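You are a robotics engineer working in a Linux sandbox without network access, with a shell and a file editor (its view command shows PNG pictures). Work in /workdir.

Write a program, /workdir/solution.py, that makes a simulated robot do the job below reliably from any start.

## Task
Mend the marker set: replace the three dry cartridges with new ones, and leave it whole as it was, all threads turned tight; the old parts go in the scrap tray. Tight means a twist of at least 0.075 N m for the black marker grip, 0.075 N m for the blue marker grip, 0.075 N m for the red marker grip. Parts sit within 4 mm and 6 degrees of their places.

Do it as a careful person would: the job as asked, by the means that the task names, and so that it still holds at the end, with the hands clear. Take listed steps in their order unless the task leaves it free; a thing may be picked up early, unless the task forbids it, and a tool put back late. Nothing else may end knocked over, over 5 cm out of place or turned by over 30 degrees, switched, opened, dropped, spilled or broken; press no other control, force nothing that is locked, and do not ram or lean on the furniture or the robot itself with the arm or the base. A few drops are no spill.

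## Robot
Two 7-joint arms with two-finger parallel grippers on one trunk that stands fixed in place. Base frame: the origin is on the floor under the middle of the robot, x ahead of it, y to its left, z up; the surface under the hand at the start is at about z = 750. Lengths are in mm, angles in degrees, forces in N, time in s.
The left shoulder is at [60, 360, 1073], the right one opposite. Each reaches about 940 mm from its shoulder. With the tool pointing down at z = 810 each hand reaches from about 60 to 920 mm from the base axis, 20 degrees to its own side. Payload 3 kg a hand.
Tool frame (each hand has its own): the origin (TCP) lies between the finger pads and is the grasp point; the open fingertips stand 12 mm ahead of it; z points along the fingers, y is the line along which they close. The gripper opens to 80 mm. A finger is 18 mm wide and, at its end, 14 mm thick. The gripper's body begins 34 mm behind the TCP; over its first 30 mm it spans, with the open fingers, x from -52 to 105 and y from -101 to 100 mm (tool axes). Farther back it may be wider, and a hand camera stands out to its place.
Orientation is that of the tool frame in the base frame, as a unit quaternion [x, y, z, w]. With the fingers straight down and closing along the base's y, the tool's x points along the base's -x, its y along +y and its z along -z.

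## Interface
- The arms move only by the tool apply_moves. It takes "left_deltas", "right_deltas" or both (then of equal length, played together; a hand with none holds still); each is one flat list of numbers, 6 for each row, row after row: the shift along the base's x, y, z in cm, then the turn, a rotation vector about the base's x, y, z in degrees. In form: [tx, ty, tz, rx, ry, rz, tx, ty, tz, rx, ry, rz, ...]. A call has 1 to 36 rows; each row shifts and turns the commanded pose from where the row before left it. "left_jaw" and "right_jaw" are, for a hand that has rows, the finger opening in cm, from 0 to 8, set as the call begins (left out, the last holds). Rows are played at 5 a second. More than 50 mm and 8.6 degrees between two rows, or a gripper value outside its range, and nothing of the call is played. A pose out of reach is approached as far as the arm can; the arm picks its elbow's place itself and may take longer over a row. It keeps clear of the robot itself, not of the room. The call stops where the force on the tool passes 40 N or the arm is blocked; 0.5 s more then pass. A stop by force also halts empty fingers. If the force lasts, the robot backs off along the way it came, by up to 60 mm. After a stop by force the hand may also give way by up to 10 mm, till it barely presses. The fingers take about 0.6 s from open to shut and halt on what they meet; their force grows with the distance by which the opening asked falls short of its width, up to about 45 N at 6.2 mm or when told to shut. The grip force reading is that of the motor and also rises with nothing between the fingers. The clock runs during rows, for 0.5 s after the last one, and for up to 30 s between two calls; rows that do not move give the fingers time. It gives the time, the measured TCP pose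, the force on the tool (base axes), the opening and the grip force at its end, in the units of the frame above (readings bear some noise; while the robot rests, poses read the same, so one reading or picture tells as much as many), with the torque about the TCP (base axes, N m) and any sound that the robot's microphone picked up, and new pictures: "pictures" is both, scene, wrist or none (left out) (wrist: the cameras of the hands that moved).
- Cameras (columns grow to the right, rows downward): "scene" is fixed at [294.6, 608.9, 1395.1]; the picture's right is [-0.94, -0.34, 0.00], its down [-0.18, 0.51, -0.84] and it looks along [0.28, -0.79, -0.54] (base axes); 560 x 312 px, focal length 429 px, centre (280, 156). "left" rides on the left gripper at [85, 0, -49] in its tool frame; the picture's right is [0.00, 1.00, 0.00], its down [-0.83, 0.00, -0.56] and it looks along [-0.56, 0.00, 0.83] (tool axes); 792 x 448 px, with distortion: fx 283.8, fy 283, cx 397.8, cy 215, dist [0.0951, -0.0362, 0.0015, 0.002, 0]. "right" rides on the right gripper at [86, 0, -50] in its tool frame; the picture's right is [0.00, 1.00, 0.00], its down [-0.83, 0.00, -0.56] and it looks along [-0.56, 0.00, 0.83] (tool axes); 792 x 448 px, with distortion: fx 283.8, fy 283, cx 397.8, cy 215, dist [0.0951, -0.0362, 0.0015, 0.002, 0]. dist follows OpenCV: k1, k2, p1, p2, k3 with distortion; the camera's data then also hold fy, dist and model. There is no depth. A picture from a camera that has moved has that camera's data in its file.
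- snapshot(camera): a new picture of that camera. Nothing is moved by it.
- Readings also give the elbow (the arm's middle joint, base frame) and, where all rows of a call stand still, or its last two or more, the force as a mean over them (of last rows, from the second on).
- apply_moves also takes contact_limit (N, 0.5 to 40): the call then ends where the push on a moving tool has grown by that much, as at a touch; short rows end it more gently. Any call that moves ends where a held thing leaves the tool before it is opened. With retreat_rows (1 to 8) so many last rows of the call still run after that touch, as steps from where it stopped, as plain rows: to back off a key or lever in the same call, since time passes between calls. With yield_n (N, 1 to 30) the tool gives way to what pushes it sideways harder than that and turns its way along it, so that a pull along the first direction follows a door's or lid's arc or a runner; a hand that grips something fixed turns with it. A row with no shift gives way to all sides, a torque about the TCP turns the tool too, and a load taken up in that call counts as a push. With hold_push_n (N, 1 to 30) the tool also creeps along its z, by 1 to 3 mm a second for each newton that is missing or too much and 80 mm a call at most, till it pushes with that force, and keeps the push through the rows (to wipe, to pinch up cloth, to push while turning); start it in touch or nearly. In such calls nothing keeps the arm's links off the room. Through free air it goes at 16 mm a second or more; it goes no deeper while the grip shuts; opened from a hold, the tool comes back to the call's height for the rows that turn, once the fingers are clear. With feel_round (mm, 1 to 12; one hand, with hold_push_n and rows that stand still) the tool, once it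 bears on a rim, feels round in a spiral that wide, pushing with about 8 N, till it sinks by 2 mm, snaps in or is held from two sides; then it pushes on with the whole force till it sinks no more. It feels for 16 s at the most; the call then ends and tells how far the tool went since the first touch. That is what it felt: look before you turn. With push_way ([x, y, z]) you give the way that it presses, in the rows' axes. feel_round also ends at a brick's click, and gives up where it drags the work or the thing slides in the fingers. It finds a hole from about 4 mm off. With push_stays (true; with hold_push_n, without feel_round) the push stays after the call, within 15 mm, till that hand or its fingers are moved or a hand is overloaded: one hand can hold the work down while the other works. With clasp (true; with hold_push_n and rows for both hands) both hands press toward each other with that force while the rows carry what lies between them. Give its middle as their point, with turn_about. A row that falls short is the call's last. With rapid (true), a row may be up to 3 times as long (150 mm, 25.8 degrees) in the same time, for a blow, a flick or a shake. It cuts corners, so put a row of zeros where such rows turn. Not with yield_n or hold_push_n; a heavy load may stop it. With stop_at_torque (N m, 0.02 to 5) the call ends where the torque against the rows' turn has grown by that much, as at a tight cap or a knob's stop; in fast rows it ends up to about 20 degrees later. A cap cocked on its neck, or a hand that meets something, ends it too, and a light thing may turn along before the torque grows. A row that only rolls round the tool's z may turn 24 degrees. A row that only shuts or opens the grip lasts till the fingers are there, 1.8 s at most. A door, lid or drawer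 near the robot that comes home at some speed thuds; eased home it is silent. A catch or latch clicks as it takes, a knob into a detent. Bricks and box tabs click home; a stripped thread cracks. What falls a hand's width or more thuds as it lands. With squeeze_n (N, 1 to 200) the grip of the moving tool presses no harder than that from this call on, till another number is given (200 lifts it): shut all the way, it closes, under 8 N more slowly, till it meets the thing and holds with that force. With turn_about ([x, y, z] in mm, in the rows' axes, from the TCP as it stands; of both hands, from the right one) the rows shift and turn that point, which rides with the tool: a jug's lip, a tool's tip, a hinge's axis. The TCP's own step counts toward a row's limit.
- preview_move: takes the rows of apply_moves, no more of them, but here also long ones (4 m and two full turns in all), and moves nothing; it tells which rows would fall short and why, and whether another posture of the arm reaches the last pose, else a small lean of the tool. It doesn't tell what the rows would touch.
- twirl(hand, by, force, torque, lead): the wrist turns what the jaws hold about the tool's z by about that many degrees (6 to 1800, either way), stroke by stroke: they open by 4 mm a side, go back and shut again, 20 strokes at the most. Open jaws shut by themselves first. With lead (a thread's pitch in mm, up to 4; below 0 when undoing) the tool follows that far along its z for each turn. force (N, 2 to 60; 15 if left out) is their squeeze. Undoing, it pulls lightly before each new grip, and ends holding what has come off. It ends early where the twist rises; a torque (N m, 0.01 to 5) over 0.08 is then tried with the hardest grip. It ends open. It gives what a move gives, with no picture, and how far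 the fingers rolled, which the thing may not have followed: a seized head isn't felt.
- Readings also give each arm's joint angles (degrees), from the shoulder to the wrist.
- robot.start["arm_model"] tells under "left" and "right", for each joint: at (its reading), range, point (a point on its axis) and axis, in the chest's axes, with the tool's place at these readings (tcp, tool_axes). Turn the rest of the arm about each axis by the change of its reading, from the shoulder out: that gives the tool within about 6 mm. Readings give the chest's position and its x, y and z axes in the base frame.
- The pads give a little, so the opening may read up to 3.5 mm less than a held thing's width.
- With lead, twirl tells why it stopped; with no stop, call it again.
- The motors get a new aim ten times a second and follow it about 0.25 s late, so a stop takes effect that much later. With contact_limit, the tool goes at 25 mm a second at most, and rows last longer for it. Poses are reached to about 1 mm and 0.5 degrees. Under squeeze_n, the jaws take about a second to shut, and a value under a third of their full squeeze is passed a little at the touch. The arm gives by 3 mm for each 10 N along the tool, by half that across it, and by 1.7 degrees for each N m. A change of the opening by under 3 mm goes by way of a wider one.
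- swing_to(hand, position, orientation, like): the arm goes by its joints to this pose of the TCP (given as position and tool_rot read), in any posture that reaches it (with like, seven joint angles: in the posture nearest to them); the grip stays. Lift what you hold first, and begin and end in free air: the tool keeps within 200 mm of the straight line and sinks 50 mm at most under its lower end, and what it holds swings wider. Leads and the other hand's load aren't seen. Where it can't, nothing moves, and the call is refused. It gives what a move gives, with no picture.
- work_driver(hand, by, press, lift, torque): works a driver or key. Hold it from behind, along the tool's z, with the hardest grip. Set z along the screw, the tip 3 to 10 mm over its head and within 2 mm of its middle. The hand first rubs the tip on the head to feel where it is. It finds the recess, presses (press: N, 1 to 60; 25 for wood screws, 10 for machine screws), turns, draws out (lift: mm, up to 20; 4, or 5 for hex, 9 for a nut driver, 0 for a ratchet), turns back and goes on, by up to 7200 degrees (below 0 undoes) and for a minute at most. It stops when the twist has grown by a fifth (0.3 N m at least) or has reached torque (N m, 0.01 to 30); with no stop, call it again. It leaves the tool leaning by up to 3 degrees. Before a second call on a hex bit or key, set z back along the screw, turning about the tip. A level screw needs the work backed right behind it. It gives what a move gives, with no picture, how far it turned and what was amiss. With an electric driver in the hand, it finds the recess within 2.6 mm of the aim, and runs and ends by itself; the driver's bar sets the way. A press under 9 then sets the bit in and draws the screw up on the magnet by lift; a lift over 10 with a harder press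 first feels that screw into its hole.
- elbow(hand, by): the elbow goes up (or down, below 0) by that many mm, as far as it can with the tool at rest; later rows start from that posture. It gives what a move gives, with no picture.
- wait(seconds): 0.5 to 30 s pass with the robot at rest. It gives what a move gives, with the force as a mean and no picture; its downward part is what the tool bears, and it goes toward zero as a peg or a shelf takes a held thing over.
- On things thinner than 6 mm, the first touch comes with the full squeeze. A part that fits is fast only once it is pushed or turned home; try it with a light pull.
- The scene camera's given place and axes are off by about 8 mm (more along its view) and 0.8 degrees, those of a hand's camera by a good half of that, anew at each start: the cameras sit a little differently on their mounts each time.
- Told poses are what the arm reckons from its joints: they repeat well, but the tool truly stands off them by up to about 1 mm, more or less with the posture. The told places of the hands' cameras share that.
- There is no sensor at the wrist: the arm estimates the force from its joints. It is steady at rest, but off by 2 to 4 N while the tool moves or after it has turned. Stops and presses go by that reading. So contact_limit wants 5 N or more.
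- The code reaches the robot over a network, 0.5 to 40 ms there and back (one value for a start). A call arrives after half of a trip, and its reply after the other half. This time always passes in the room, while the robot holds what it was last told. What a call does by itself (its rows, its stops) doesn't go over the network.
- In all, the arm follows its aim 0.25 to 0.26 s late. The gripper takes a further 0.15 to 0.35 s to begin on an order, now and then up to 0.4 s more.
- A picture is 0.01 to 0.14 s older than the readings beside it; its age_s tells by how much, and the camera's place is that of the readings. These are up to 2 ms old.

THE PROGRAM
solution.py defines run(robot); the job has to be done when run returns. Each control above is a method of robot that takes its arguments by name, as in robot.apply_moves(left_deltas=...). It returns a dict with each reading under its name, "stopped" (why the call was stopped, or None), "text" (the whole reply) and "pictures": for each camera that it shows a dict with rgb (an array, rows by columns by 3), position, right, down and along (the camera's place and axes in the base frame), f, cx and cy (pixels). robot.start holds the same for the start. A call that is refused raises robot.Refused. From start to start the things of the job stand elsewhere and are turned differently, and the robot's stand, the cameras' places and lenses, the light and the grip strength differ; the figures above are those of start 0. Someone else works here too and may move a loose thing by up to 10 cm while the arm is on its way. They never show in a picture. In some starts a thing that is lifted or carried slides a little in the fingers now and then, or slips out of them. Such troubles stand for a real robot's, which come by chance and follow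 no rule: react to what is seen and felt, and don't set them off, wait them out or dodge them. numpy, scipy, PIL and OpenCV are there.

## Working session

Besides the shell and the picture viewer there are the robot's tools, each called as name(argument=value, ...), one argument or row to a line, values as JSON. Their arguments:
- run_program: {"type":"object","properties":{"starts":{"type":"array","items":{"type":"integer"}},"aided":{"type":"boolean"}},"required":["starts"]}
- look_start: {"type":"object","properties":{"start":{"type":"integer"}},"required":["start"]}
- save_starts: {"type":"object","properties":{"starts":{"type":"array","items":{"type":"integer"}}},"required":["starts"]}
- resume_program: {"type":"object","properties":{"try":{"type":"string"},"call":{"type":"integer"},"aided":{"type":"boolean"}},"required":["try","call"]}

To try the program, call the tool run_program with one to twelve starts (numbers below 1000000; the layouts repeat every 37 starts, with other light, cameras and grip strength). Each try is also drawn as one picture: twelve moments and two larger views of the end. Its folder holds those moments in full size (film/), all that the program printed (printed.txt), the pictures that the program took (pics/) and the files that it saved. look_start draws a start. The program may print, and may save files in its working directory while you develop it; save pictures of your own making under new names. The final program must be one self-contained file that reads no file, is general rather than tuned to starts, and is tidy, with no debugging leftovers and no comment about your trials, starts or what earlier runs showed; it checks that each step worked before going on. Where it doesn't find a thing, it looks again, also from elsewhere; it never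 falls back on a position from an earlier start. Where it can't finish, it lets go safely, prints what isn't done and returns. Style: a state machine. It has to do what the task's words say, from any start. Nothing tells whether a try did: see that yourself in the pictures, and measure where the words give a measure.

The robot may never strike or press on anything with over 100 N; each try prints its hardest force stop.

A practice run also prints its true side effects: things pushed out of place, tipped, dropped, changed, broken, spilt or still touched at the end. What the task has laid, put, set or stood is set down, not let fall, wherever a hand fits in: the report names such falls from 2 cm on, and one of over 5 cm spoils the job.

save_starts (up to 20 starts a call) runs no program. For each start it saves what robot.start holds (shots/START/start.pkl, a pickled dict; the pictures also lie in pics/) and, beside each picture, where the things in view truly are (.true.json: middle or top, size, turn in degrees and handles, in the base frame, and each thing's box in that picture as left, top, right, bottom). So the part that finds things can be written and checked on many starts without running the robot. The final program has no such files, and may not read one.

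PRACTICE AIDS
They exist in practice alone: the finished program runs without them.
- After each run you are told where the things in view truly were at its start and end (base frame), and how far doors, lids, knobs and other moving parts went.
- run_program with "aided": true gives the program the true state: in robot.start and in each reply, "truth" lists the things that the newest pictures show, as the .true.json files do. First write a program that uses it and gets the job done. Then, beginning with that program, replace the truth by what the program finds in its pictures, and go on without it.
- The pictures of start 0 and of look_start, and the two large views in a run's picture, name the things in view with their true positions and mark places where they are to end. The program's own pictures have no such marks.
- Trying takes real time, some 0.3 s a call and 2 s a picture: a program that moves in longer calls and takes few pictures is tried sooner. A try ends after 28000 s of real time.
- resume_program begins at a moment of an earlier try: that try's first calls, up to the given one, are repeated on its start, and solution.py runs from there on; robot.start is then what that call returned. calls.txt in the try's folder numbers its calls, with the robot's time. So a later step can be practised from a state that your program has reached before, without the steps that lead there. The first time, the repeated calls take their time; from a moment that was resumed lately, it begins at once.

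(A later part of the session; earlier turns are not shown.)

```bash
cd /workdir && cat src/40_vision* src/50_bench*
```

```text
# ------------------------------------------------------------------------------------------------- pictures and shapes

Place = namedtuple("Place", "p axes")
Shape = namedtuple("Shape", "outline low high colour taper", defaults=[1.0])
Body = namedtuple("Body", "shapes place")
Match = namedtuple("Match", "place change support count")
SCAN_STEP, ROUND = 2.5, 32


def to_world(place, points):
    return place.p + points @ place.axes.T


def to_local(place, points):
    return (points - place.p) @ np.linalg.inv(place.axes).T


def disc(radius, at=(0.0, 0.0), corners=ROUND):
    return at + radius * heading(np.arange(corners) * 360.0 / corners)[:, :2]


def rectangle(half, at=(0.0, 0.0), radius=0.0):
    quarters = [heading(90.0 * k + np.linspace(0, 90, 4 if radius else 1))[:, :2] for k in range(4)]
    signs = ((1, 1), (-1, 1), (-1, -1), (1, -1))
    return at + np.vstack([np.subtract(half, radius) * sign + radius * arc for sign, arc in zip(signs, quarters)])


def faces(shape):
    """The planes round a convex prism, as outward normals and offsets: its sides, then its foot and its top."""
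    along = unit(np.roll(shape.outline, -1, 0) - shape.outline)
    sides = np.column_stack([along[:, 1], -along[:, 0], np.zeros(len(along))])
    offsets = np.sum(sides[:, :2] * shape.outline, 1)
    return np.vstack([sides, -UP, UP]), np.append(offsets, (-shape.low, shape.high))


def hidden(bodies, eye, points):
    """Which of the points lie behind one of the bodies."""
    points = points + 1.5 * unit(eye - points)
    covered = np.zeros(len(points), bool)
    for body in bodies:
        start = to_local(body.place, eye)
        rays = to_local(body.place, points) - start
        for shape in body.shapes:
            normals, offsets = faces(shape)
            slope = rays @ normals.T + 1e-9
            crossing = (offsets - normals @ start) / slope
            covered |= np.where(slope < 0, crossing, 0.0).max(1) < np.where(slope > 0, crossing, 1.0).min(1).clip(None, 1.0)
    return covered


def contour(shape, eye, step):
    """Points along the prism's outline as seen from the eye, and the outline's direction at each."""
    normals, offsets = faces(shape)
    *sides, foot, top = normals @ eye > offsets
    sides, count = np.array(sides), len(shape.outline)
    low = np.column_stack([shape.outline, np.full(count, shape.low)])
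    high = low.mean(0) + shape.taper * (low - low.mean(0)) + (shape.high - shape.low) * UP
    lines = ((low, np.roll(low, -1, 0), sides != foot), (high, np.roll(high, -1, 0), sides != top),
             (low, high, sides != np.roll(sides, 1)))
    starts = np.vstack([a[shown] for a, _, shown in lines])
    spans = np.vstack([(b - a)[shown] for a, b, shown in lines])
    lengths = np.linalg.norm(spans, axis=1)
    ends = np.cumsum(lengths)
    marks = np.arange(step / 2, lengths.sum(), step)
    line = np.searchsorted(ends, marks)
    return starts[line] + spans[line] * (1 - (ends[line] - marks) / lengths[line])[:, None], unit(spans[line])


def likeness(rgb, colour):
    """How much the pixels look like that colour; a difference of 1 is a clear contrast."""
    r, g, b = np.moveaxis(rgb + 10.0, -1, 0)
    if colour == "red":
        return 3.0 * (r - g) / (r + g)
    if colour == "blue":
        return 3.0 * (b - g) / (b + g)
    if colour == "wood":
        return 6.0 * (g - b) / (g + b)
    if colour == "black":
        return -2.0 * np.log(np.maximum(np.maximum(r, g), b))
    return 2.0 * np.log(np.minimum(np.minimum(r, g), b))


class View:
    """A picture from a hand's camera.  What the fingers cover reads as NaN."""

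    def __init__(self, picture, arm):
        self.arm, self.tool, self.width, self.load = arm, Place(arm.pose.p, arm.axes), arm.width, []
        self.told = Place(np.array(picture["position"]), np.stack([picture[k] for k in ("right", "down", "along")], -1))
        self.focal = np.array([picture["f"], picture.get("fy", picture["f"])])
        self.centre = np.array([picture["cx"], picture["cy"]])
        self.distortion = picture.get("dist", np.zeros(5))
        self.whole = cv2.GaussianBlur(picture["rgb"].astype(np.float32), (0, 0), 0.7)
        self.remount()

    def mounted(self, error):
        """The camera's place if it sits off its mount by this shift and turn."""
        return Place(to_world(self.told, error[:3]), self.told.axes @ rotation(error[3:]))

    def remount(self):
        self.camera, self.rgb = self.mounted(self.arm.camera_error), self.whole.copy()
        for box in finger_boxes(self.width):
            corners = self.project(to_world(self.tool, np.stack(grid(*zip(*box)), -1)))
            hull = cv2.convexHull(np.round(corners).astype(np.int32))
            cv2.fillConvexPoly(self.rgb, hull, (np.nan,) * 3)

    def project(self, points, camera=None):
        x, y, depth = np.moveaxis(to_local(camera or self.camera, points), -1, 0)
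        x, y = x / np.maximum(depth, 1.0), y / np.maximum(depth, 1.0)
        k1, k2, p1, p2, k3 = self.distortion
        r2 = np.minimum(x * x + y * y, 2.6)
        scale = 1 + r2 * (k1 + r2 * (k2 + r2 * k3))
        bent = (x * scale + 2 * p1 * x * y + p2 * (r2 + 2 * x * x), y * scale + 2 * p2 * x * y + p1 * (r2 + 2 * y * y))
        return np.where((r2 < 2.6)[..., None], self.centre + self.focal * np.stack(bent, -1), -1000.0)

    def pixels(self, at):
        flat = at.reshape(len(at), -1, 2).astype(np.float32)
        found = cv2.remap(self.rgb, flat, None, cv2.INTER_LINEAR, borderValue=(np.nan,) * 3)
        return found.reshape(*at.shape[:-1], 3)

    def colours(self, points):
        return self.pixels(self.project(points))


class Edges:
    """A body's outline in one view, with the steps in the picture that each of its points may belong to."""

    def __init__(self, view, camera, body, others, reach):
        eye, parts = to_local(body.place, camera.p), []
        for shape in body.shapes:
            if shape.colour:
                middle = np.append(shape.outline.mean(0), (shape.low + shape.high) / 2)
                points, ways = contour(shape, eye, 4.0 * np.linalg.norm(eye - middle) / view.focal[0])
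                on_end = (np.abs(ways[:, 2]) < 0.5) & (len(shape.outline) == ROUND)
                alike = [other for other in body.shapes if other.colour == shape.colour and other is not shape]
                faint = hidden([Body(alike, Place(np.zeros(3), np.eye(3)))], eye, 2 * points - eye)
                worth = np.where(on_end, 2.5, 1.0) * np.where(faint, 0.25, 1.0) * (0.4 if shape.colour == "black" else 1.0)
                parts.append((points, ways, worth, np.tile(middle, (len(points), 1)), np.full(len(points), shape.colour)))
        points, ways, worth, middles, colours = (np.concatenate(column) for column in zip(*parts))
        at, ahead, inside = (view.project(to_world(body.place, q), camera) for q in (points, points + 0.2 * ways, middles))
        along = unit(ahead - at)
        outward = along[:, ::-1] * (1, -1)
        outward *= np.sign(dot(outward, at - inside))
        self.offsets = np.arange(-reach - 2.0, reach + 2.1, 0.5)
        across = at[:, None] + self.offsets[:, None] * outward[:, None]
        profile = np.mean([view.pixels(across + k * along[:, None]) for k in (-1.5, 0.0, 1.5)], 0)
        keep = np.isfinite(profile[:, len(self.offsets) // 2, 0])
        keep &= ~hidden([body, *others, *view.load], camera.p, to_world(body.place, points))
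        self.view, self.points, self.at, self.outward, self.colours = view, points[keep], at[keep], outward[keep], colours[keep]
        self.worth = worth[keep]
        self.find_steps(profile[keep])

    def find_steps(self, profile):
        """Finds the peaks of contrast across the outline and weighs them by how well their inner side fits."""
        inner, outer = profile[:, :-8], profile[:, 8:]
        slope = np.linalg.norm(profile[:, 4:] - profile[:, :-4], axis=-1)
        before, peak, after = slope[:, 1:-3], slope[:, 2:-2], slope[:, 3:-1]
        self.offsets = self.offsets[4:-4] + 0.25 * (after - before) / np.maximum(2 * peak - before - after, 1e-6)
        weight = (peak >= before) * (peak > after) * np.clip(peak / (8.0 + 0.06 * (inner + outer).mean(-1)) - 0.5, 0, 1)
        for colour in set(self.colours):
            own = self.colours == colour
            inside = likeness(inner[own], colour)
            least = {"grey": 1.0, "wood": 0.8, "white": 0.35, "black": 0.35}.get(colour, 0.0)
            weight[own] *= np.clip(2.5 * (inside - likeness(outer[own], colour)), least, 1)
            if colour in ("red", "blue", "wood"):
                weight[own] *= np.clip(4.0 * inside - 1.0, 0, 1)
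            else:
                weight[own] *= np.clip(3.0 - 4.0 * np.maximum(likeness(inner[own], "red"), likeness(inner[own], "blue")), 0, 1)
        self.weight = np.nan_to_num(weight)
        self.offsets = np.where(self.weight > 0, self.offsets, 0.0)

    def shift(self, place, camera):
        """How far outward the points move, in pixels, with the body and the camera in these places."""
        return dot(self.view.project(to_world(place, self.points), camera) - self.at, self.outward)[:, 0]


def fit(views, shapes, arrange, spread, others=(), reaches=(10.0, 3.0)):
    """Moves a body till its outline lies on edges in the views.

    arrange(change) gives the body's place and the cameras' places; spread is how far each number of the change is
    expected to be from 0.  The match's support is the share of the outline that has found an edge.
    """
    spread, change = np.asarray(spread, float), np.zeros(len(spread))
    for reach in reaches:
        place, cameras = arrange(change)
        seen = [Edges(view, camera, Body(shapes, place), others, reach) for view, camera in zip(views, cameras)]
        nudged = [arrange(change + 0.05 * step) for step in np.eye(len(change))]
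        slopes = np.stack([np.concatenate([e.shift(moved, c) for e, c in zip(seen, eyes)]) for moved, eyes in nudged], -1) / 0.05
        offsets, weight, worth = (np.concatenate([getattr(e, k) for e in seen]) for k in ("offsets", "weight", "worth"))
        step = np.zeros(len(change))
        for blur in np.geomspace(0.7 * reach, 0.8, 14):
            miss = offsets - (slopes @ step)[:, None]
            pull = weight * np.exp(-0.5 * (miss / blur) ** 2)
            share = worth[:, None] * pull / (pull.sum(1, keepdims=True) + 0.15) / (3.0 * blur) ** 2
            stiffness = slopes.T @ (slopes * share.sum(1)[:, None]) + np.diag(spread ** -2)
            step = step + np.linalg.solve(stiffness, slopes.T @ (share * miss).sum(1) - (change + step) / spread ** 2)
        change = change + step
    found = (weight * (np.abs(offsets - (slopes @ step)[:, None]) < 1.3)).max(1, initial=0.0)
    return Match(arrange(change)[0], change, float(found @ worth / (worth.sum() + 3.0)), float(worth.sum()))


def scan(views, contrasts, middle, reach, turns, allowed=None, most=4):
    """The best places, within reach of the middle, for a thing that shows these contrasts.

    Each contrast is a colour, a point of the thing that should look like it, and a point that should do so less.
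    allowed(points, axes) tells at which of the points the thing can be when it is turned like that.
    """
    size, margin = int(reach / SCAN_STEP), 44
    line = SCAN_STEP * np.arange(-size - margin, size + margin + 1)
    floor = middle + np.stack([*np.meshgrid(line, line, indexing="ij"), np.zeros((len(line),) * 2)], -1)
    total, count = np.zeros((2, len(turns), 2 * size + 1, 2 * size + 1), np.float32)
    for view in views:
        planes = {}
        for k, axes in enumerate(turns):
            for colour, *pair in contrasts:
                values = []
                for x, y, z in np.round(np.array(pair) @ axes.T / (SCAN_STEP, SCAN_STEP, 1.0)).astype(int):
                    if (colour, z) not in planes:
                        planes[colour, z] = likeness(view.colours(floor + z * UP), colour)
                    values.append(planes[colour, z][margin + x:len(line) - margin + x, margin + y:len(line) - margin + y])
                contrast = np.clip(values[0] - values[1], -0.5, 1.0)
                shown = np.isfinite(contrast)
                total[k] += np.where(shown, contrast, 0.0)
                count[k] += shown
    score, found = total / (count + 0.5 * len(contrasts)), []
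    if allowed:
        score[~np.array([allowed(floor[margin:-margin, margin:-margin], axes) for axes in turns])] = -1.0
    for _ in range(most):
        k, i, j = np.unravel_index(np.argmax(score), score.shape)
        found.append((float(score[k, i, j]), Place(floor[margin + i, margin + j], turns[k])))
        score[np.arange(k - 1, k + 2) % len(turns), max(i - 4, 0):i + 5, max(j - 4, 0):j + 5] = -1.0
    return found


# ---------------------------------------------------------------------------------------------- what is on the table

Spot = namedtuple("Spot", "p yaw")
Hold = namedtuple("Hold", "foot axis")
TableMap = namedtuple("TableMap", "corner room")
MAP_STEP = 3.0
TRAY_SHAPES = [Shape(rectangle(TRAY_HALF, radius=TRAY_CORNER) / 1.02, 0.0, TRAY_RIM, "white", 1.02)]
BLOCK_SHAPES = [Shape(rectangle(BLOCK_HALF), 0.0, BLOCK_TOP, "wood")]


def leaning(axis):
    """Axes, as columns, whose third one is this."""
    return rotation(unit(np.cross(UP, axis)) * np.degrees(np.arccos(np.clip(axis[2], -1, 1))))


def standing(spot):
    return Place(spot.p, turned(spot.yaw))


class Stick:
    """A marker's grip with its cap, or a cartridge: a round thing with a foot and an axis.

    Its place is one of barrel, block, tray, table (anywhere else), hand and lost.
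    """

    def __init__(self, kind, marker):
        self.kind, self.marker, colour = kind, marker, marker.colour
        if kind == "grip":
            self.name, self.length, self.radius, self.hold = f"{colour} grip", GRIP_LENGTH, GRIP_RADIUS, GRIP_HOLD
            self.shapes = [Shape(disc(GRIP_RADIUS), 0.4, GRIP_GREY - 2.5, "grey"),
                           Shape(disc(CAP_RADIUS), GRIP_GREY, GRIP_LENGTH, colour, CAP_TAPER)]
        else:
            self.name, self.length, self.radius, self.hold = f"{kind} {colour} cartridge", INK_LENGTH, INK_RADIUS, INK_HOLD
            body, plug = (colour, "white") if kind == "new" else ("white", colour)
            self.shapes = [Shape(disc(INK_BODY), 0.0, INK_LENGTH - INK_PLUG, body),
                           Shape(disc(INK_RADIUS), INK_LENGTH - INK_PLUG, INK_LENGTH, plug, PLUG_TAPER)]
        self.place = "lost" if kind == "new" else "barrel"
        self.foot, self.axis, self.given_up = None, UP, False

    @property
    def upright(self):
        return self.axis[2] > 0.95

    @property
    def covered(self):
        return self.kind != "grip" and self.place == self.marker.grip.place == "barrel"

    @property
    def middle(self):
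        return self.foot + self.axis * self.length / 2

    @property
    def seat_height(self):
        """How high over the table its foot is when it is on or in its marker."""
        return SHOULDER + self.marker.loose * THREAD_PITCH * THREAD_TURN / 360 if self.kind == "grip" else BORE_FLOOR

    def body(self):
        return Body(self.shapes, Place(self.foot, leaning(self.axis)))

    def block(self, trim=0.0):
        if self.upright:
            return column(self.foot, self.radius, self.foot[2] + self.length - trim)
        return Block(self.middle, bearing(self.axis), (self.length / 2 * np.hypot(*self.axis[:2]), 0.0), self.radius,
                     self.middle[2] + self.length / 2 * abs(self.axis[2]) + self.radius)


class Marker:
    def __init__(self, colour):
        self.colour, self.socket, self.loose = colour, 0.0, False
        self.grip, self.dry, self.new = self.sticks = [Stick(kind, self) for kind in ("grip", "dry", "new")]

    def shapes(self):
        """The barrel with all that is in and on it, round the marker's own axis."""
        shapes = [Shape(disc(BARREL_RADIUS, corners=6), INK_FOOT, SHOULDER, self.colour),
                  Shape(disc(NECK_RADIUS), SHOULDER, MOUTH, self.colour)]
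        for stick in self.sticks:
            if stick.place == "barrel":
                up = stick.seat_height
                shapes += [shape._replace(low=shape.low + up, high=shape.high + up) for shape in stick.shapes]
        return shapes


class Bench:
    """Where everything was last seen."""

    def __init__(self):
        self.table = TABLE_GUESS
        self.holder = self.tray = self.ink_block = self.table_map = None
        self.markers = [Marker(colour) for colour in COLOURS]
        self.sticks = [stick for marker in self.markers for stick in marker.sticks]

    def by_holder(self, ahead, left, up=0.0):
        return to_world(standing(self.holder), np.stack(np.broadcast_arrays(ahead, left, up), -1))

    def seat(self, stick):
        """Where the stick's foot is when it is on or in its marker."""
        return self.by_holder(0.0, stick.marker.socket, stick.seat_height)

    def bare_round(self, points):
        """How far the table is bare round each of the points."""
        corner, room = self.table_map
        cells = np.clip(np.round((points - corner)[..., :2] / MAP_STEP).astype(int), 0, len(room) - 1)
        return room[cells[..., 0], cells[..., 1]]

    def height_over_ground(self, points):
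        """How high the points are over the holder, the block, the tray's rim or else the table."""
        solids = [self.holder_block()] + [Block(*spot, half, 0.0, self.table + top) for spot, half, top in (
            (self.ink_block, BLOCK_HALF, BLOCK_TOP), (self.tray, TRAY_HALF, TRAY_RIM)) if spot]
        below = at_height(points, self.table)
        return points[..., 2] - np.max([np.where(gap_to(below, solid) < 0, solid.top, self.table) for solid in solids], 0)

    def settle_sticks(self):
        for stick in self.sticks:
            if stick.place == "barrel":
                stick.foot, stick.axis = self.seat(stick), UP

    def holder_shapes(self, sockets=None):
        outline = rectangle(HOLDER_HALF, (HOLDER_SHIFT, 0.0))
        shapes = [Shape(outline, 0.0, HOLDER_TOP - 0.1, None), Shape(outline, HOLDER_TOP - 0.1, HOLDER_TOP, "white")]
        for marker, socket in zip(self.markers, sockets or [marker.socket for marker in self.markers]):
            shapes += [shape._replace(outline=shape.outline + (0.0, socket)) for shape in marker.shapes()]
        return shapes

    def bodies(self, skip=None):
        """Everything that may hide something, without the thing to skip."""
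        found = [stick.body() for stick in self.sticks if stick is not skip and stick.place in ("block", "table", "tray")]
        if self.holder is not None and self.holder is not skip:
            found.append(Body(self.holder_shapes(), standing(self.holder)))
        if self.ink_block is not None and self.ink_block is not skip:
            found.append(Body(BLOCK_SHAPES, standing(self.ink_block)))
        return found

    def holder_block(self):
        return Block(self.by_holder(HOLDER_SHIFT, 0.0), self.holder.yaw, HOLDER_HALF, 0.0, self.table + HOLDER_TOP)

    def blocks(self, skip=(), trim=0.0):
        """Everything that a hand must keep clear of.  Upright grips count as lower by trim."""
        found = [self.holder_block()]
        for marker in self.markers:
            socket = self.by_holder(0.0, marker.socket)
            found += [column(socket, BARREL_RADIUS, self.table + SHOULDER), column(socket, NECK_RADIUS, self.table + MOUTH)]
        found += [stick.block(trim * (stick.kind == "grip")) for stick in self.sticks
                  if stick not in skip and stick.place not in ("hand", "lost")]
        if self.ink_block is not None:
            found.append(Block(*self.ink_block, BLOCK_HALF, 0.0, self.table + BLOCK_TOP))
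        if self.tray is not None:
            axes, (a, b), wall = turned(self.tray.yaw), TRAY_HALF, TRAY_WALL / 2
            for sign in (1, -1):
                for offset, half in (((sign * (a - wall), 0, 0), (wall, b)), ((0, sign * (b - wall), 0), (a, wall))):
                    found.append(Block(self.tray.p + axes @ offset, self.tray.yaw, half, 0.0, self.table + TRAY_RIM))
        return found
```

```bash
cd /workdir && cat src/55_eyes*
```

```text
# ------------------------------------------------------------------------------------------------- finding the things

WORK_AREA, WORK_REACH, MOVE_REACH = np.array([620.0, 0.0, TABLE_GUESS]), 420.0, 300.0
WIDE = (16.0, 6.0, 3.0)
ALL_ORDERS = tuple(permutations((-SOCKET_PITCH, 0.0, SOCKET_PITCH)))
NO_MATCH, HOLDER_FIT = Match(None, None, 0.0, 0.0), (0.45, 60.0)


def round_contrasts(shapes, lowest=0.0):
    """What a stack of round shapes looks like: each one against what is beside it, and against the next one."""
    contrasts, bands = [], []
    for shape in shapes:
        colour, low = shape.colour.replace("grey", "white"), max(shape.low, lowest)
        heights = np.linspace(low, shape.high, 3 + int((shape.high - low) / 25))[1:-1]
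        beside = 1.5 * (np.abs(shape.outline).max() + 2.0) * heading(np.arange(0, 360, 90))
        contrasts += [(colour, z * UP, z * UP + side) for z in heights for side in beside]
        bands.append((colour, heights * UP[:, None]))
    for (lower, below), (upper, above) in zip(bands, bands[1:]):
        contrasts += [(lower, below[:, -1], above[:, 0]), (upper, above[:, 0], below[:, -1])] * 3
    return contrasts


def flat_contrasts(half, height, colour):
    """What the top of a box looks like: just inside its sides against just outside."""
    contrasts = []
    for out, along in (((1, 0), (0, 1)), ((-1, 0), (0, 1)), ((0, 1), (1, 0)), ((0, -1), (1, 0))):
        for share in (-0.7, -0.25, 0.25, 0.7):
            point = np.append(half * (out + share * np.array(along)), height)
            contrasts.append((colour, point - 7.0 * np.append(out, 0), point + 9.0 * np.append(out, 0)))
    return contrasts


def best_match(matches):
    return max(matches, key=lambda match: match.support, default=NO_MATCH)


def is_good(match, support=0.42, count=25.0):
    return match.support > support and match.count > count


def median_of(layers):
    """The median over the first axis, without NaNs; NaN where there is no value."""
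    return np.ma.median(np.ma.masked_invalid(layers), axis=0).filled(np.nan)


class Eyes:
    """Keeps the bench up to date from pictures.  To see is to look at the known place, to search is to look round."""

    def __init__(self, bench):
        self.bench, self.table_heights = bench, []

    def spot(self, match):
        return Spot(at_height(match.place.p, self.bench.table), bearing(match.place.axes[:, 0]))

    def fit_flat(self, views, shapes, spot, others=(), slack=1.0, reaches=(12.0, 3.0)):
        def arrange(change):
            return Place(spot.p + change[:3], turned(spot.yaw + change[3])), [view.camera for view in views]

        return fit(views, shapes, arrange, (4.0, 4.0, slack, 2.0), others, reaches)

    def fit_stick(self, views, stick, place):
        """An upright stick may shift; one that lies may also turn, and one that leans on something may do so more or less."""
        lying, others = place.axes[2, 2] < 0.95, self.bench.bodies(skip=stick)
        spread = (4.0, 4.0, 4.0, 5.0, 6.0) if lying and abs(place.axes[2, 2]) > 0.1 else (4.0, 4.0, 0.7, 5.0, 1.0)
        middle, level = to_world(place, stick.length / 2 * UP), unit(np.cross(UP, place.axes[:, 2]))

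        def arrange(change):
            axes = rotation(change[3] * UP + change[4] * level) @ place.axes if lying else place.axes
            return Place(middle + change[:3] - stick.length / 2 * axes[:, 2], axes), [view.camera for view in views]

        return fit(views, stick.shapes, arrange, spread[:5 if lying else 3], others)

    # ---- the holder with the markers, and the table

    def holder_in(self, view, orders):
        """The best match of the holder, with the markers' sockets, that agrees with a red and a blue marker."""
        bench, found, matches = self.bench, [], []
        area = (bench.holder.p, MOVE_REACH) if bench.holder else (WORK_AREA, WORK_REACH)
        for marker in bench.markers[:2]:
            barrel, _, *above = marker.shapes()
            shapes = [barrel] + above[:2] * (marker.grip.place == "barrel")
            found.append(scan([view], round_contrasts(shapes, HOLDER_TOP), *area, [np.eye(3)]))
        for (_, red), (_, blue) in product(*found):
            yaw = wrap(bearing(blue.p - red.p) - 90.0, 180.0)
            left = heading(yaw + 90.0)
            for sockets in orders:
                if abs((blue.p - red.p) @ left - (sockets[1] - sockets[0])) < 10.0:
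                    spot = Spot((red.p + blue.p - (sockets[0] + sockets[1]) * left) / 2, yaw)
                    matches.append((self.fit_flat([view], bench.holder_shapes(sockets), spot, slack=10.0, reaches=WIDE), sockets))
        return max((pair for pair in matches if is_good(pair[0], *HOLDER_FIT)), key=lambda pair: pair[0].support, default=None)

    def search_holder(self, views, orders=ALL_ORDERS):
        """Gives the views that agree on the order of the markers, each with the holder's place as it shows there."""
        found = [(view, *pair) for view in views if (pair := self.holder_in(view, orders))]
        if not found:
            return []
        order = max(orders, key=lambda o: sum(match.support for _, match, sockets in found if sockets == o))
        found = [(view, match) for view, match, sockets in found if sockets == order]
        for marker, socket in zip(self.bench.markers, order):
            marker.socket = socket
        self.set_holder(best_match(match for _, match in found))
        return found

    def set_holder(self, match):
        self.bench.holder = self.spot(match)
        self.bench.settle_sticks()

    def calibrate(self, arm, views):
        """Learns how the hand's camera sits, and the table's height, from views of the holder from several sides."""
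        bench, found = self.bench, self.search_holder(views)
        if len(found) < 2:
            return False
        yaw, spread = bench.holder.yaw, np.array([8.0, 8.0, 3.0, 4.0, 4.0, 9.0])
        terms = np.vstack([np.hstack([np.eye(3), -view.told.axes]) for view, _ in found])
        gaps = np.concatenate([match.place.p - bench.holder.p for _, match in found])
        rough = np.linalg.solve(terms.T @ terms + np.diag(spread ** -2), terms.T @ gaps)

        def error(change):
            return np.append(rough[3:] + change[3:6], change[6:9])

        def arrange(change):
            return Place(bench.holder.p + rough[:3] + change[:3], turned(yaw + change[9])), [v.mounted(error(change)) for v in views]

        match = fit(views, bench.holder_shapes(), arrange, (*spread, 0.6, 0.6, 0.6, 3.0), reaches=WIDE)
        if not is_good(match, 0.65):
            return False
        self.table_heights.append(match.place.p[2])
        arm.camera_error, bench.table = error(match.change), np.mean(self.table_heights)
        self.set_holder(match)
        return True

    def see_holder(self, views):
        bench = self.bench
        match = self.fit_flat(views, bench.holder_shapes(), bench.holder, bench.bodies(skip=bench.holder))
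        if is_good(match, *HOLDER_FIT):
            self.set_holder(match)
        return is_good(match, *HOLDER_FIT)

    def map_table(self, views):
        """Marks as bare where the table looks, in most views, as it does round the holder."""
        bench, line = self.bench, np.arange(-MOVE_REACH, MOVE_REACH, MAP_STEP)
        points = bench.holder.p + np.stack([*np.meshgrid(line, line, indexing="ij"), np.zeros((len(line),) * 2)], -1)
        ring = np.abs(gap_to(points, bench.holder_block()) - 20.0) < 10.0
        layers, bodies = [], bench.bodies()
        for view in views:
            colours = np.log(view.colours(points) + 5.0)
            colours[ring] = np.where(hidden(bodies, view.camera.p, points[ring])[:, None], np.nan, colours[ring])
            layers.append(colours - median_of(colours[ring]))
        look = cv2.blur(np.nan_to_num(median_of(layers), nan=9.0), (3, 3))
        bare = ((np.abs(look[..., 0] - look[..., 2]) < 0.1) & (np.abs(look.mean(-1)) < 0.6)).astype(np.uint8)
        bare = cv2.medianBlur(bare, 5)
        _, patches = cv2.connectedComponents(bare)
        table = patches == np.argmax(np.bincount(patches[ring], bare[ring]))
        room = cv2.distanceTransform(np.pad(table[1:-1, 1:-1], 1).astype(np.uint8), cv2.DIST_L2, 5)
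        bench.table_map = TableMap(points[0, 0], MAP_STEP * room)

    def shows_cartridge(self, view, marker):
        """Whether the white body of a dry cartridge shows over the barrel's mouth."""
        foot = at_height(view.tool.p, self.bench.table)
        front = unit(at_height(view.camera.p - foot, 0.0))

        def whiteness(radius, heights):
            points = [foot + radius * front + side * np.cross(UP, front) + z * UP for z in heights for side in (-2, 0, 2)]
            return np.median(likeness(view.colours(np.array(points)), "white"))

        return whiteness(INK_BODY, MOUTH + np.array([3, 4, 5])) - whiteness(BARREL_RADIUS, (50, 56, 62)) > 1.0

    # ---- the tray and the block of new cartridges

    def search_flat(self, views, shapes, contrasts, others):
        turns = [turned(yaw) for yaw in np.arange(-90.0, 90.0, 10.0)]
        guesses = scan(views, contrasts, self.bench.by_holder(60.0, 0.0), MOVE_REACH, turns, most=6)
        matches = [Match(place, None, 0.0, 0.0) for _, place in guesses]
        for _ in range(3):
            matches = [self.fit_flat(views, shapes, self.spot(match), others, reaches=WIDE) for match in matches]
        return best_match(matches)

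    def carry_along(self, place, old, new):
        """Moves the sticks in this place as their tray or block has moved."""
        turn = turned(wrap(new.yaw - old.yaw, 180.0))
        for stick in self.bench.sticks:
            if stick.place == place:
                stick.foot, stick.axis = new.p + turn @ (stick.foot - old.p), turn @ stick.axis

    def see_tray(self, views, search=False):
        bench = self.bench
        match = self.fit_flat(views, TRAY_SHAPES, bench.tray, bench.bodies()) if bench.tray else NO_MATCH
        if search and not is_good(match, 0.62):
            match = self.search_flat(views, TRAY_SHAPES, flat_contrasts(TRAY_HALF, TRAY_RIM, "white"), bench.bodies())
        if is_good(match, 0.62):
            self.carry_along("tray", bench.tray or self.spot(match), self.spot(match))
            bench.tray = self.spot(match)
        return is_good(match, 0.62)

    def see_block(self, views, search=False):
        bench = self.bench
        others = bench.bodies(skip=bench.ink_block)
        match = self.fit_flat(views, BLOCK_SHAPES, bench.ink_block, others) if bench.ink_block else NO_MATCH
        if search and not is_good(match, 0.5):
            match = best_match([match, self.search_flat(views, BLOCK_SHAPES, flat_contrasts(BLOCK_HALF, BLOCK_TOP, "wood"), others)])
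        if is_good(match, 0.35):
            self.carry_along("block", bench.ink_block or self.spot(match), self.spot(match))
            bench.ink_block = self.spot(match)
        return is_good(match, 0.35)

    # ---- grips and cartridges

    def is_free(self, stick, match):
        """Whether no other stick is known to be where the match puts this one."""
        own = to_world(match.place, np.linspace(0.15, 0.85, 8)[:, None] * stick.length * UP)
        for other in self.bench.sticks:
            if other is not stick and other.place not in ("hand", "lost") and (other.kind == "grip") == (stick.kind == "grip"):
                along = np.clip((own - other.foot) @ other.axis, 0.0, other.length)
                if np.median(np.linalg.norm(own - other.foot - along[:, None] * other.axis, axis=1)) < 1.3 * stick.radius:
                    return False
        return True

    def best_guess(self, views, stick, guesses):
        """Colours and outline both count."""
        fits = [(score, self.fit_stick(views, stick, place)) for score, place in guesses]
        fits = [(score + match.support, match) for score, match in fits if self.is_free(stick, match)]
        return max(fits, key=lambda pair: pair[0], default=(0.0, NO_MATCH))[1]

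    def search_upright(self, views, stick, middle, reach, allowed=None, lowest=0.0):
        contrasts = round_contrasts(stick.shapes, lowest)
        return self.best_guess(views, stick, scan(views, contrasts, middle, reach, [np.eye(3)], allowed))

    def search_lying(self, views, stick, middle, reach, allowed, slope=0.0):
        """The stick's lower end rests at the middle's height; its top is the upper end if the slope is positive."""
        half, (run, rise, _) = stick.length / 2 * UP, heading(slope)
        contrasts = [(colour, a - half, b - half) for colour, a, b in round_contrasts(stick.shapes)]
        turns = [leaning(run * way + rise * UP) for way in heading(np.arange(0.0, 360.0, 8.0))]
        guesses = scan(views, contrasts, middle + stick.radius * UP + abs(rise) * half, reach, turns, allowed, most=30)
        return self.best_guess(views, stick, [(score, place._replace(p=to_world(place, -half))) for score, place in guesses])

    def search_in_block(self, views, stick):
        return self.search_upright(views, stick, self.bench.ink_block.p + INK_FOOT * UP, 65.0, lowest=BLOCK_TOP - INK_FOOT)

    def search_in_tray(self, views, stick):
        tray = self.bench.tray
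        inside = Block(*tray, TRAY_HALF, 0.0, np.inf)

        def allowed(points, axes):
            return np.max([gap_to(points + way * stick.length / 2 * axes[:, 2], inside) for way in (1, -1)], 0) < -TRAY_WALL - 1.5

        return self.search_lying(views, stick, tray.p + TRAY_FLOOR * UP, 55.0, allowed)

    def note(self, stick, match, place):
        if is_good(match):
            stick.foot, stick.axis, stick.place = match.place.p, match.place.axes[:, 2], place
        return is_good(match)

    def see_scrap(self, views):
        """Finds all cartridges in the tray anew, since one rolls against another; gives those that show."""
        laid = [stick for stick in self.bench.sticks if stick.place == "tray"]
        for stick in laid:
            stick.place = "lost"
        shown = [stick for stick in laid if self.note(stick, self.search_in_tray(views, stick), "tray")]
        for stick in laid:
            stick.place = "tray"
        return shown

    def see_stick(self, views, stick):
        """Refreshes the place of the stick, and of what it stands in; False if it is not there."""
        if stick.place == "barrel" and self.see_holder(views) and stick.kind == "dry":
            return True
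        if stick.place == "block" and not self.see_block(views):
            return False
        if stick.place == "tray":
            return self.see_tray(views) and stick in self.see_scrap(views)
        return self.note(stick, self.fit_stick(views, stick, stick.body().place), stick.place)

    def search_stick(self, views, stick):
        """Looks for a loose stick wherever it may have got to.  An unlikely place has to fit better."""
        bench, middle = self.bench, self.bench.by_holder(40.0, 0.0)

        def stands(points, _):
            return np.abs(bench.height_over_ground(points)) < 2.0

        def rests(points, axes):
            along = np.linspace(-0.45, 0.45, 6) * stick.length
            gaps = np.array([bench.height_over_ground(points + by * axes[:, 2]) for by in along]) - stick.radius
            return (gaps.min(0) > -6.0) & (gaps[:3].min(0) < 7.0) & (gaps[3:].min(0) < 7.0)

        found = [(self.best_guess(views, stick, [(0.0, Place(bench.seat(stick), np.eye(3)))]), "barrel", 0.0)]
        if bench.tray:
            found.append((self.search_in_tray(views, stick), "tray", 0.0))
        for height in (0.0, HOLDER_TOP, BLOCK_TOP):
            found.append((self.search_upright(views, stick, middle + height * UP, MOVE_REACH, stands), "table", 0.0))
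        for height, slope, doubt in ((0.0, 0.0, 0.0), (HOLDER_TOP - 1.0, 0.0, 0.05), (0.0, 22.0, 0.2), (0.0, -22.0, 0.2)):
            found.append((self.search_lying(views, stick, middle + height * UP, MOVE_REACH, rests, slope), "table", doubt))
        match, place, doubt = max(found, key=lambda item: item[0].support - item[2])
        return match.support - doubt > 0.5 and self.note(stick, match, place)

    def search_all(self, views):
        """Finds anew whatever is not where it was; gives the names of the things that do not show."""
        bench, order = self.bench, tuple(marker.socket for marker in self.bench.markers)
        holder_shows = self.see_holder(views) or self.search_holder(views, [order]) and self.see_holder(views)
        tray_shows, block_shows = self.see_tray(views, search=True), self.see_block(views, search=True)
        missing = [name for name, shows in (("holder", holder_shows), ("scrap tray", tray_shows)) if not shows]
        for stick in bench.sticks:
            should_show = stick.place in ("block", "table") or stick.place == "barrel" and holder_shows and not stick.covered
            if stick.place == "lost" or should_show and not self.see_stick(views, stick):
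                stick.place = "lost"
                in_block = stick.kind == "new" and block_shows and self.note(stick, self.search_in_block(views, stick), "block")
                if not (in_block or stick.given_up or self.search_stick(views, stick)):
                    missing.append(stick.name)
        return missing

    # ---- what a hand holds

    def fit_held(self, view, stick, hold):
        """The stick can shift along the pads and turn between them.  Blur may make it look thicker or thinner."""
        def arrange(change):
            turn, swell = view.tool.axes @ rotation((change[4], change[3], 0.0)), 1.0 + change[5] / stick.radius
            return Place(view.tool.p + turn @ (hold.foot + change[:3]), leaning(turn @ hold.axis) * (swell, swell, 1.0)), [view.camera]

        turn_spread = 1.0 if stick.kind == "grip" else 3.0
        return fit([view], stick.shapes, arrange, (1.2, 0.5, 3.0, turn_spread, 0.7, 0.25), reaches=(8.0, 3.0))

    def see_held(self, view, stick, hold):
        """How the stick sits in the fingers, unless it shows end-on.  An unexpected hold has to fit clearly better."""
        if unit(view.arm.eye) @ hold.axis > 0.9:
            return hold
        best = first = self.fit_held(view, stick, hold)
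        if first.support < 0.8:
            for slide, turn in product(np.arange(-16, 21, 4), (0, -5, 5, -10, 10, -17, 17)):
                axes = rotation((0.0, turn, 0.0))
                match = self.fit_held(view, stick, Hold(axes @ (hold.foot - slide * hold.axis), axes @ hold.axis))
                shown = min(1.0, match.count / (0.8 * first.count + 1.0))
                best = best_match([best, match._replace(support=match.support * shown - 0.08 - 0.005 * (abs(slide) + abs(turn) / 2))])
        if not is_good(best, 0.3):
            return hold
        return Hold(to_local(view.tool, best.place.p), best.place.axes[:, 2] @ view.tool.axes)
```

```bash
cd /workdir && cat src/70_job*
```

```text
# ------------------------------------------------------------------------------------------------------------- the job

LIGHT_SQUEEZE, TWIRL_SQUEEZE, SQUEEZE, FIRM_SQUEEZE = 7.0, 20.0, 22.0, 40.0
TWIST_ASKED, BARREL_PLAY, BY_THE_CAP = 1.7 * TWIST_NEEDED, 3.5, GRIP_HOLD + 6.0
# Poses to look from, for the right hand: ahead of, left of and above the holder, then yaw and tilt.
CLOSE_VIEWS = ((-75, -30, 185, 0, 30), (-25, -75, 190, -25, 0), (-30, -20, 190, 85, 0), (-55, -45, 190, 185, 0))
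WIDE_VIEWS = ((-40, 70, 250, -15, 0), (-40, -90, 250, -15, 0), (20, -70, 230, 70, 0))
OTHER_VIEWS = ((-10, 120, 220, -50, 0), (-70, 0, 280, 0, 10), (0, -180, 230, 30, 0), (0, -20, 230, 130, 0))
MOST_TRIES = 6


class State(Enum):
    SURVEY, CHOOSE, UNSCREW, PARK, FETCH, SCRAP, LAY, INSERT, FIT, TIGHTEN, INSPECT, RECOVER, GIVE_UP, END = range(14)


class Job:
    """The state machine: each state is a method that gives the next state, or raises Stuck."""

    def __init__(self, robot):
        self.robot = robot
        self.arms = [Arm(robot, name) for name in SIDE]
        self.bench = Bench()
        self.eyes = Eyes(self.bench)
        self.plan = Planner(self.bench, self.arms)
        self.arm, self.surveyed = self.arms[0], False
        self.stick = self.hold = self.choice = None

    def run(self):
        state, tries = State.SURVEY, Counter()
        while state is not State.END:
            tries[state, self.stick] += state is not State.CHOOSE
            if tries[state, self.stick] > MOST_TRIES:
                state = State.GIVE_UP
            try:
                self.choice = None
                state = getattr(self, state.name.lower())()
            except (Stuck, self.robot.Refused) as trouble:
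                print(f"{state.name.lower()}: {trouble}")
                if self.choice:
                    self.plan.failed.append(self.choice)
                state = State.END if state is State.GIVE_UP else State.RECOVER
        self.report()

    # ---- moves that all states share

    def use(self, arm):
        """Makes this the working arm, with the other one out of the way."""
        for other in self.arms:
            if other is not arm and np.linalg.norm(other.pose.p - other.home.p) > 20:
                self.arm = other
                self.travel(other.home)
        self.arm = arm or self.arm

    def check_load(self):
        """Notes where the held stick is now, if it is still held."""
        arm, stick = self.arm, self.stick
        if self.hold is not None:
            if arm.width < stick.radius:
                stick.place, self.hold = "lost", None
                raise Stuck(f"the {stick.name} has slipped out of the fingers")
            if stick.kind == "grip" and arm.width < 2 * CAP_RADIUS + 0.5 and along_of(self.hold) < BY_THE_CAP:
                self.hold = held_at(angle_of(self.hold), GRIP_LENGTH - 8.0)
                raise Stuck(f"the {stick.name} has slid in the fingers")
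            stick.foot, stick.axis = arm.pose.p + arm.axes @ self.hold.foot, arm.axes @ self.hold.axis

    def move(self, *path, **options):
        arrived = self.arm.move(*path, **options)
        self.check_load()
        return arrived

    def feel(self, goal, **options):
        """Goes toward the goal by touch; gives how far short of it the hand ends."""
        arrived = self.arm.feel(goal, **options)
        self.check_load()
        return 0.0 if arrived else np.linalg.norm(self.arm.pose.p - goal.p)

    def try_travel(self, goal, onward=()):
        """Goes to the goal above everything, if the arm can get there and further along the onward path."""
        arm = self.arm
        skin = hand_skin(max(arm.width, GRIP_OPENING))
        if self.hold is not None:
            skin = np.vstack([skin, stick_skin(self.stick, self.hold)])
        elif abs(arm.aim.tilt) < 1.0:
            arm.raise_elbow()
        for _ in range(3):
            path = next((route for route in self.plan.routes(arm, goal, skin) if arm.can_follow([*route, *onward])), None)
            if path is None:
                break
            arrived = self.move(*path)
            arm.note_drift()
            if arrived and np.linalg.norm(arm.pose.p - goal.p) < 6.0:
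                return True
        return False

    def travel(self, goal):
        if not self.try_travel(goal):
            raise Stuck(f"the {self.arm.name} hand finds no way to {np.round(goal.p)}")

    def above(self, pose, by):
        return pose._replace(p=at_height(pose.p, max(pose.p[2] + by, self.bench.table + 135.0)))

    def approach(self, choose, height, purpose, aside=None):
        """Goes above the best pose that an arm can really reach, or aside of that, and gives that choice."""
        self.plan.refused = []
        for _ in range(10):
            choice = choose()
            if choice.cost >= HOPELESS:
                break
            self.use(choice.arm)
            hover = self.above(choice.pose, height)
            if self.try_travel(aside(choice.pose) if aside else hover, [hover, choice.pose]):
                self.choice = choice
                return choice
            self.plan.refused.append(choice)
        raise Stuck(f"no hand can reach a pose to {purpose} the {self.stick.name}")

    def carry(self, planning, height, purpose, aside=None):
        """Brings the held stick above the pose that the planning picks, and gives that pose."""
        return self.approach(lambda: planning(self.arm, self.stick, self.hold), height, purpose, aside).pose

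    def look(self, at_load=False):
        """A view from where the hand is; at_load also measures how its load sits."""
        view = self.arm.look()
        self.check_load()
        if self.hold is not None:
            if at_load:
                self.hold = self.eyes.see_held(view, self.stick, self.hold)
                self.check_load()
            view.load = [self.stick.body()]
        return view

    def look_from(self, stations):
        arm, views = self.arm, []
        for ahead, left, up, yaw, tilt in stations:
            offset = (ahead, arm.side * left, up)
            if self.try_travel(Pose(self.bench.by_holder(*offset) if self.bench.holder else WORK_AREA + offset, arm.side * yaw, tilt)):
                views.append(self.look())
        return views

    def find(self, turns=()):
        """Sees the stick from here.  With views from further turns of the wrist, the camera's errors cancel."""
        start, views = self.arm.aim, [self.look()]
        for turn in turns:
            self.move(start._replace(yaw=start.yaw + turn))
            views.append(self.look())
        if turns:
            self.move(start)
        if not self.eyes.see_stick(views, self.stick):
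            if self.stick.place == "tray":
                self.stick.place = "lost"
            raise Stuck(f"the {self.stick.name} is not where it should be")

    def find_holder(self, view):
        """True if the holder is in its place, False if it has shifted a little."""
        before = self.bench.holder
        if not self.eyes.see_holder([view]):
            raise Stuck("the holder is not where it was")
        return np.linalg.norm(self.bench.holder.p - before.p) < 6.0

    def take(self, choose, squeeze, turns=()):
        """Grips the stick, after a look from just above it; plans anew if it has been moved."""
        stick = self.stick
        near = 50.0 if stick.kind == "grip" else 28.0
        for _ in range(3):
            if stick.place == "lost":
                break
            _, arm, planned, hold = self.approach(choose, max(near + 8.0, 45.0), "grip")
            hover, opening = arm.aim, opening_for(stick, hold)
            if abs(opening - arm.width) > 3.0:
                arm.open(opening)
            self.find(turns)
            grasp = pose_on(stick, hold, planned.yaw)
            if np.linalg.norm(grasp.p - planned.p) > 6.0 or abs(grasp.yaw - planned.yaw) > 6.0:
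                continue
            self.move(raised(grasp, near))
            if self.feel(grasp, shift=10.0) < 3.0:
                arm.shut(squeeze)
                if abs(arm.width - 2 * stick.radius + 0.8) < 2.8:
                    return closed(hold)
                arm.open(opening)
            self.move(hover)
        raise Stuck(f"the {stick.name} cannot be gripped")

    def let_go(self, opening, place):
        self.stick.place, self.hold = place, None
        self.arm.open(opening)

    def put_down(self, pose, opening, place):
        """Lowers the held stick till it rests, lets go, and sees that it has stayed."""
        beyond = 10.0 if self.stick.upright else 5.0
        self.move(raised(pose, 60.0))
        if self.feel(raised(pose, 16.0), shift=10.0) > 0:
            raise Stuck(f"something is in the way of the {self.stick.name}")
        if self.feel(raised(pose, -beyond), shift=4.0) == 0 and beyond > 5.0:
            raise Stuck(f"there is no table under the {self.stick.name}")
        self.let_go(opening, place)
        self.move(self.above(pose, 110.0))
        self.find()

    def rise(self):
        arm = self.arm
        if self.hold is not None and self.stick.place != "hand":
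            self.hold = None
        if self.hold is None and arm.width < GRIP_OPENING - 3.0:
            arm.open(GRIP_OPENING)
        self.move(raised(arm.aim, max(self.bench.table + 190.0 - arm.aim.p[2], 0.0)), shift=15.0)

    def screw(self, first, way, count):
        """One more full stroke after count of them; the hand follows what is left of the thread."""
        arm, grip = self.arm, self.stick
        thread = THREAD_TURN * (grip.marker.loose == (way < 0))
        start, end = (raised(first, way * THREAD_PITCH * min(n * 2 * HALF_STROKE, thread) / 360) for n in (count, count + 1))
        if count:
            arm.open(GRIP_OPENING)
            arm.move(start)
            arm.shut(SQUEEZE)
        if abs(arm.width - 2 * GRIP_RADIUS) > 4.0 or not arm.move(end._replace(yaw=start.yaw + 2 * way * HALF_STROKE)):
            raise Stuck(f"the {grip.name} cannot be turned")
        return (count + 1) * 2 * HALF_STROKE > thread

    def due(self):
        """The next step and its stick.

        All grips come off first, so that the hands have room; they go back on last.  A stick that is hemmed in waits.
        """
        steps = ((State.UNSCREW, "grip", lambda m: m.grip.place == "barrel" and m.new.place != "barrel"),
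                 (State.FETCH, "dry", lambda m: m.grip.place != "barrel" and m.dry.place != "tray"),
                 (State.FETCH, "new", lambda m: "barrel" not in (m.grip.place, m.dry.place, m.new.place)),
                 (State.TIGHTEN, "grip", lambda m: m.grip.place == "barrel" and m.loose),
                 (State.FETCH, "grip", lambda m: m.grip.place != "barrel" and m.new.place == "barrel"))
        self.plan.refused = []
        for (state, kind, is_due), stick in product(steps, sorted(self.bench.sticks[::-1], key=lambda s: s.upright)):
            if stick.kind == kind and is_due(stick.marker) and not stick.given_up:
                if stick.place not in ("table", "tray") or self.plan.fetching(stick).cost < HOPELESS:
                    return state, stick
        return State.INSPECT, None

    # ---- the states

    def survey(self):
        """Finds the markers, learns how each hand's camera sits, and finds the cartridges and the tray."""
        views = [View(self.robot.start["pictures"][arm.name], arm) for arm in self.arms]
        if not self.eyes.search_holder(views if self.bench.holder is None else self.look_from(WIDE_VIEWS)):
            if not self.eyes.search_holder(self.look_from(OTHER_VIEWS)):
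                raise Stuck("the markers are not to be seen")
        for arm in self.arms:
            self.use(arm)
            close = self.look_from(CLOSE_VIEWS)
            if not self.eyes.calibrate(arm, close):
                raise Stuck("the views of the holder do not agree")
            views += close
        for view in views:
            view.remount()
        wide = self.look_from(WIDE_VIEWS)
        missing = self.eyes.search_all(wide)
        self.eyes.map_table(views + wide)
        self.surveyed = True
        return State.RECOVER if missing else State.CHOOSE

    def choose(self):
        if self.hold is None:
            state, self.stick = self.due()
            return state
        if self.stick.kind == "dry":
            return State.SCRAP
        if is_crosswise(self.hold):
            return State.LAY
        if self.stick.kind == "new":
            return State.INSERT
        return State.FIT if self.stick.marker.new.place == "barrel" and along_of(self.hold) < BY_THE_CAP else State.PARK

    def unscrew(self):
        grip = self.stick
        hold = self.take(lambda: self.plan.screwing(grip, 1), FIRM_SQUEEZE, turns=(120.0, 240.0))
        first = self.arm.aim
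        for count in range(7):
            if self.screw(first, 1, count):
                self.hold, grip.marker.loose, end = hold, True, self.arm.aim
                self.move(raised(end, 18.0), shift=9.0)
                if self.eyes.shows_cartridge(self.look(), grip.marker):
                    grip.place = "hand"
                    self.move(raised(end, 38.0), shift=10.0)
                    return State.CHOOSE
                self.feel(end)
                self.hold, grip.marker.loose = None, False
        raise Stuck(f"the {grip.name} does not come off")

    def park(self):
        """The grey grip is looked at from further back, where it does not show against the grey holder."""
        pose = self.carry(self.plan.parking, 0.0, "set down", lambda p: self.above(p._replace(p=p.p - 95.0 * heading(p.yaw)), 0.0))
        foot = pose.p + tool_axes(*pose[1:]) @ self.hold.foot
        self.look(at_load=True)
        self.travel(self.above(pose, 0.0))
        if not self.find_holder(self.look()):
            return State.PARK
        self.put_down(pose_for(self.hold, foot, pose.yaw), GRIP_OPENING, "table")
        return State.CHOOSE

    def fetch(self):
        stick = self.stick
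        self.hold = self.take(lambda: self.plan.fetching(stick), SQUEEZE)
        lift, stick.place = MOUTH - BORE_FLOOR + 15.0 if stick.place == "barrel" else 45.0, "hand"
        self.move(raised(self.arm.aim, lift), shift=15.0)
        return State.CHOOSE

    def scrap(self):
        expected = self.bench.tray
        self.carry(self.plan.scrapping, 120.0, "scrap")
        if not self.eyes.see_tray([self.look()]):
            raise Stuck("the tray is not where it was")
        if np.linalg.norm(self.bench.tray.p - expected.p) > 10.0:
            return State.SCRAP
        pose = self.plan.scrapping(self.arm, self.stick, self.hold).pose
        self.travel(self.above(pose, 120.0))
        self.put_down(pose, LET_GO_OPENING, "tray")
        return State.CHOOSE

    def lay(self):
        """Lays a stick that could only be taken crosswise where it can be taken properly."""
        self.put_down(self.carry(self.plan.laying, 120.0, "lay down"), opening_for(self.stick, self.hold), "table")
        return State.CHOOSE

    def insert(self):
        arm, new, depth = self.arm, self.stick, MOUTH - BORE_FLOOR
        yaw = self.carry(self.plan.seating, depth + 38.0, "put in", lambda pose: self.plan.showing(arm, pose, self.hold)).yaw
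        if not self.find_holder(self.look(at_load=True)):
            return State.INSERT
        for ahead in (0.7, 3.5, -2.0):
            pose = pose_for(self.hold, self.bench.seat(new) + ahead * heading(yaw), yaw)
            self.move(at_level(pose, arm.aim), raised(pose, depth + 8.0))
            if self.feel(raised(pose, depth - 12.0), shift=3.0) == 0 and self.feel(raised(pose, 2.0), shift=10.0) < 6.0:
                self.let_go(LET_GO_OPENING, "barrel")
                self.move(self.above(pose, 45.0))
                self.find()
                return State.CHOOSE
            self.move(raised(pose, depth + 10.0))
        self.move(raised(pose, depth + 38.0))
        raise Stuck(f"the {new.name} does not go into its barrel")

    def fit(self):
        """Once the grip is well down over the cartridge it is let go: its thread may have caught and would lift the barrel."""
        arm, grip, standout = self.arm, self.stick, BORE_FLOOR + INK_LENGTH - MOUTH
        yaw = self.carry(self.plan.seating, 51.0, "put on").yaw
        if not self.find_holder(self.look(at_load=True)):
            return State.FIT
        for ahead in (0.0, 2.5, -2.5):
            pose = pose_for(self.hold, self.bench.seat(grip) + ahead * heading(yaw), yaw)
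            self.move(raised(pose, 34.0))
            if self.feel(raised(pose, -4.0), shift=4.0) < 4.0 + standout / 2:
                self.let_go(GRIP_OPENING, "barrel")
                self.move(raised(pose, 58.0))
                self.bench.settle_sticks()
                return State.CHOOSE
            self.move(raised(arm.aim, 34.0 + pose.p[2] - arm.aim.p[2]))
        raise Stuck(f"the {grip.name} does not go onto its barrel")

    def tighten(self):
        grip = self.stick
        self.take(lambda: self.plan.screwing(grip, -1), SQUEEZE, turns=(-120.0, -240.0))
        arm, first = self.arm, self.arm.aim
        for count in range(3):
            self.screw(first, -1, count)
        arm.open(GRIP_OPENING)
        arm.move(arm.aim._replace(yaw=first.yaw - HALF_STROKE))
        if not any(arm.twirl(TWIRL_SQUEEZE, TWIST_ASKED) for _ in range(4)):
            raise Stuck(f"the {grip.name} does not get tight")
        grip.marker.loose = False
        arm.shut(LIGHT_SQUEEZE)
        arm.move(arm.aim._replace(yaw=arm.aim.yaw + BARREL_PLAY))
        arm.open(GRIP_OPENING)
        self.move(raised(arm.aim, 60.0))
        self.bench.settle_sticks()
        self.find()
        return State.CHOOSE

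    def inspect(self):
        """A last look at everything; what is found out of its place is dealt with again."""
        self.eyes.search_all(self.look_from(WIDE_VIEWS))
        if self.due()[1]:
            return State.CHOOSE
        self.use(None)
        return State.END

    def recover(self):
        """Rises clear, looks round, and finds whatever has been moved or lost."""
        self.rise()
        if not self.surveyed:
            return State.SURVEY
        views = self.look_from(WIDE_VIEWS)
        if self.eyes.search_all(views):
            missing = self.eyes.search_all(views + self.look_from(OTHER_VIEWS))
            if missing and (self.stick is None or self.stick.name in missing):
                raise Stuck(f"not to be seen: {', '.join(missing)}")
        return State.CHOOSE

    def give_up(self):
        """Sets down what the hand holds and leaves that stick alone from now on."""
        stick = self.stick
        if self.hold is not None:
            with suppress(Stuck):
                (self.park if is_end_on(stick, self.hold) else self.lay)()
        if self.hold is not None:
            self.feel(self.arm.aim._replace(p=at_height(self.arm.aim.p, self.bench.table)))
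            self.let_go(GRIP_OPENING, "lost")
        self.rise()
        if stick is None:
            self.use(None)
            return State.END
        stick.given_up = True
        return State.CHOOSE

    def report(self):
        for marker in self.bench.markers:
            undone = [text for text, done in (("its dry cartridge is not in the tray", marker.dry.place == "tray"),
                                              ("it has no new cartridge", marker.new.place == "barrel"),
                                              ("its grip is not on tight", marker.grip.place == "barrel" and not marker.loose))
                      if not done]
            print(f"{marker.colour} marker: {', '.join(undone) or 'mended'}")


def run(robot):
    Job(robot).run()
```

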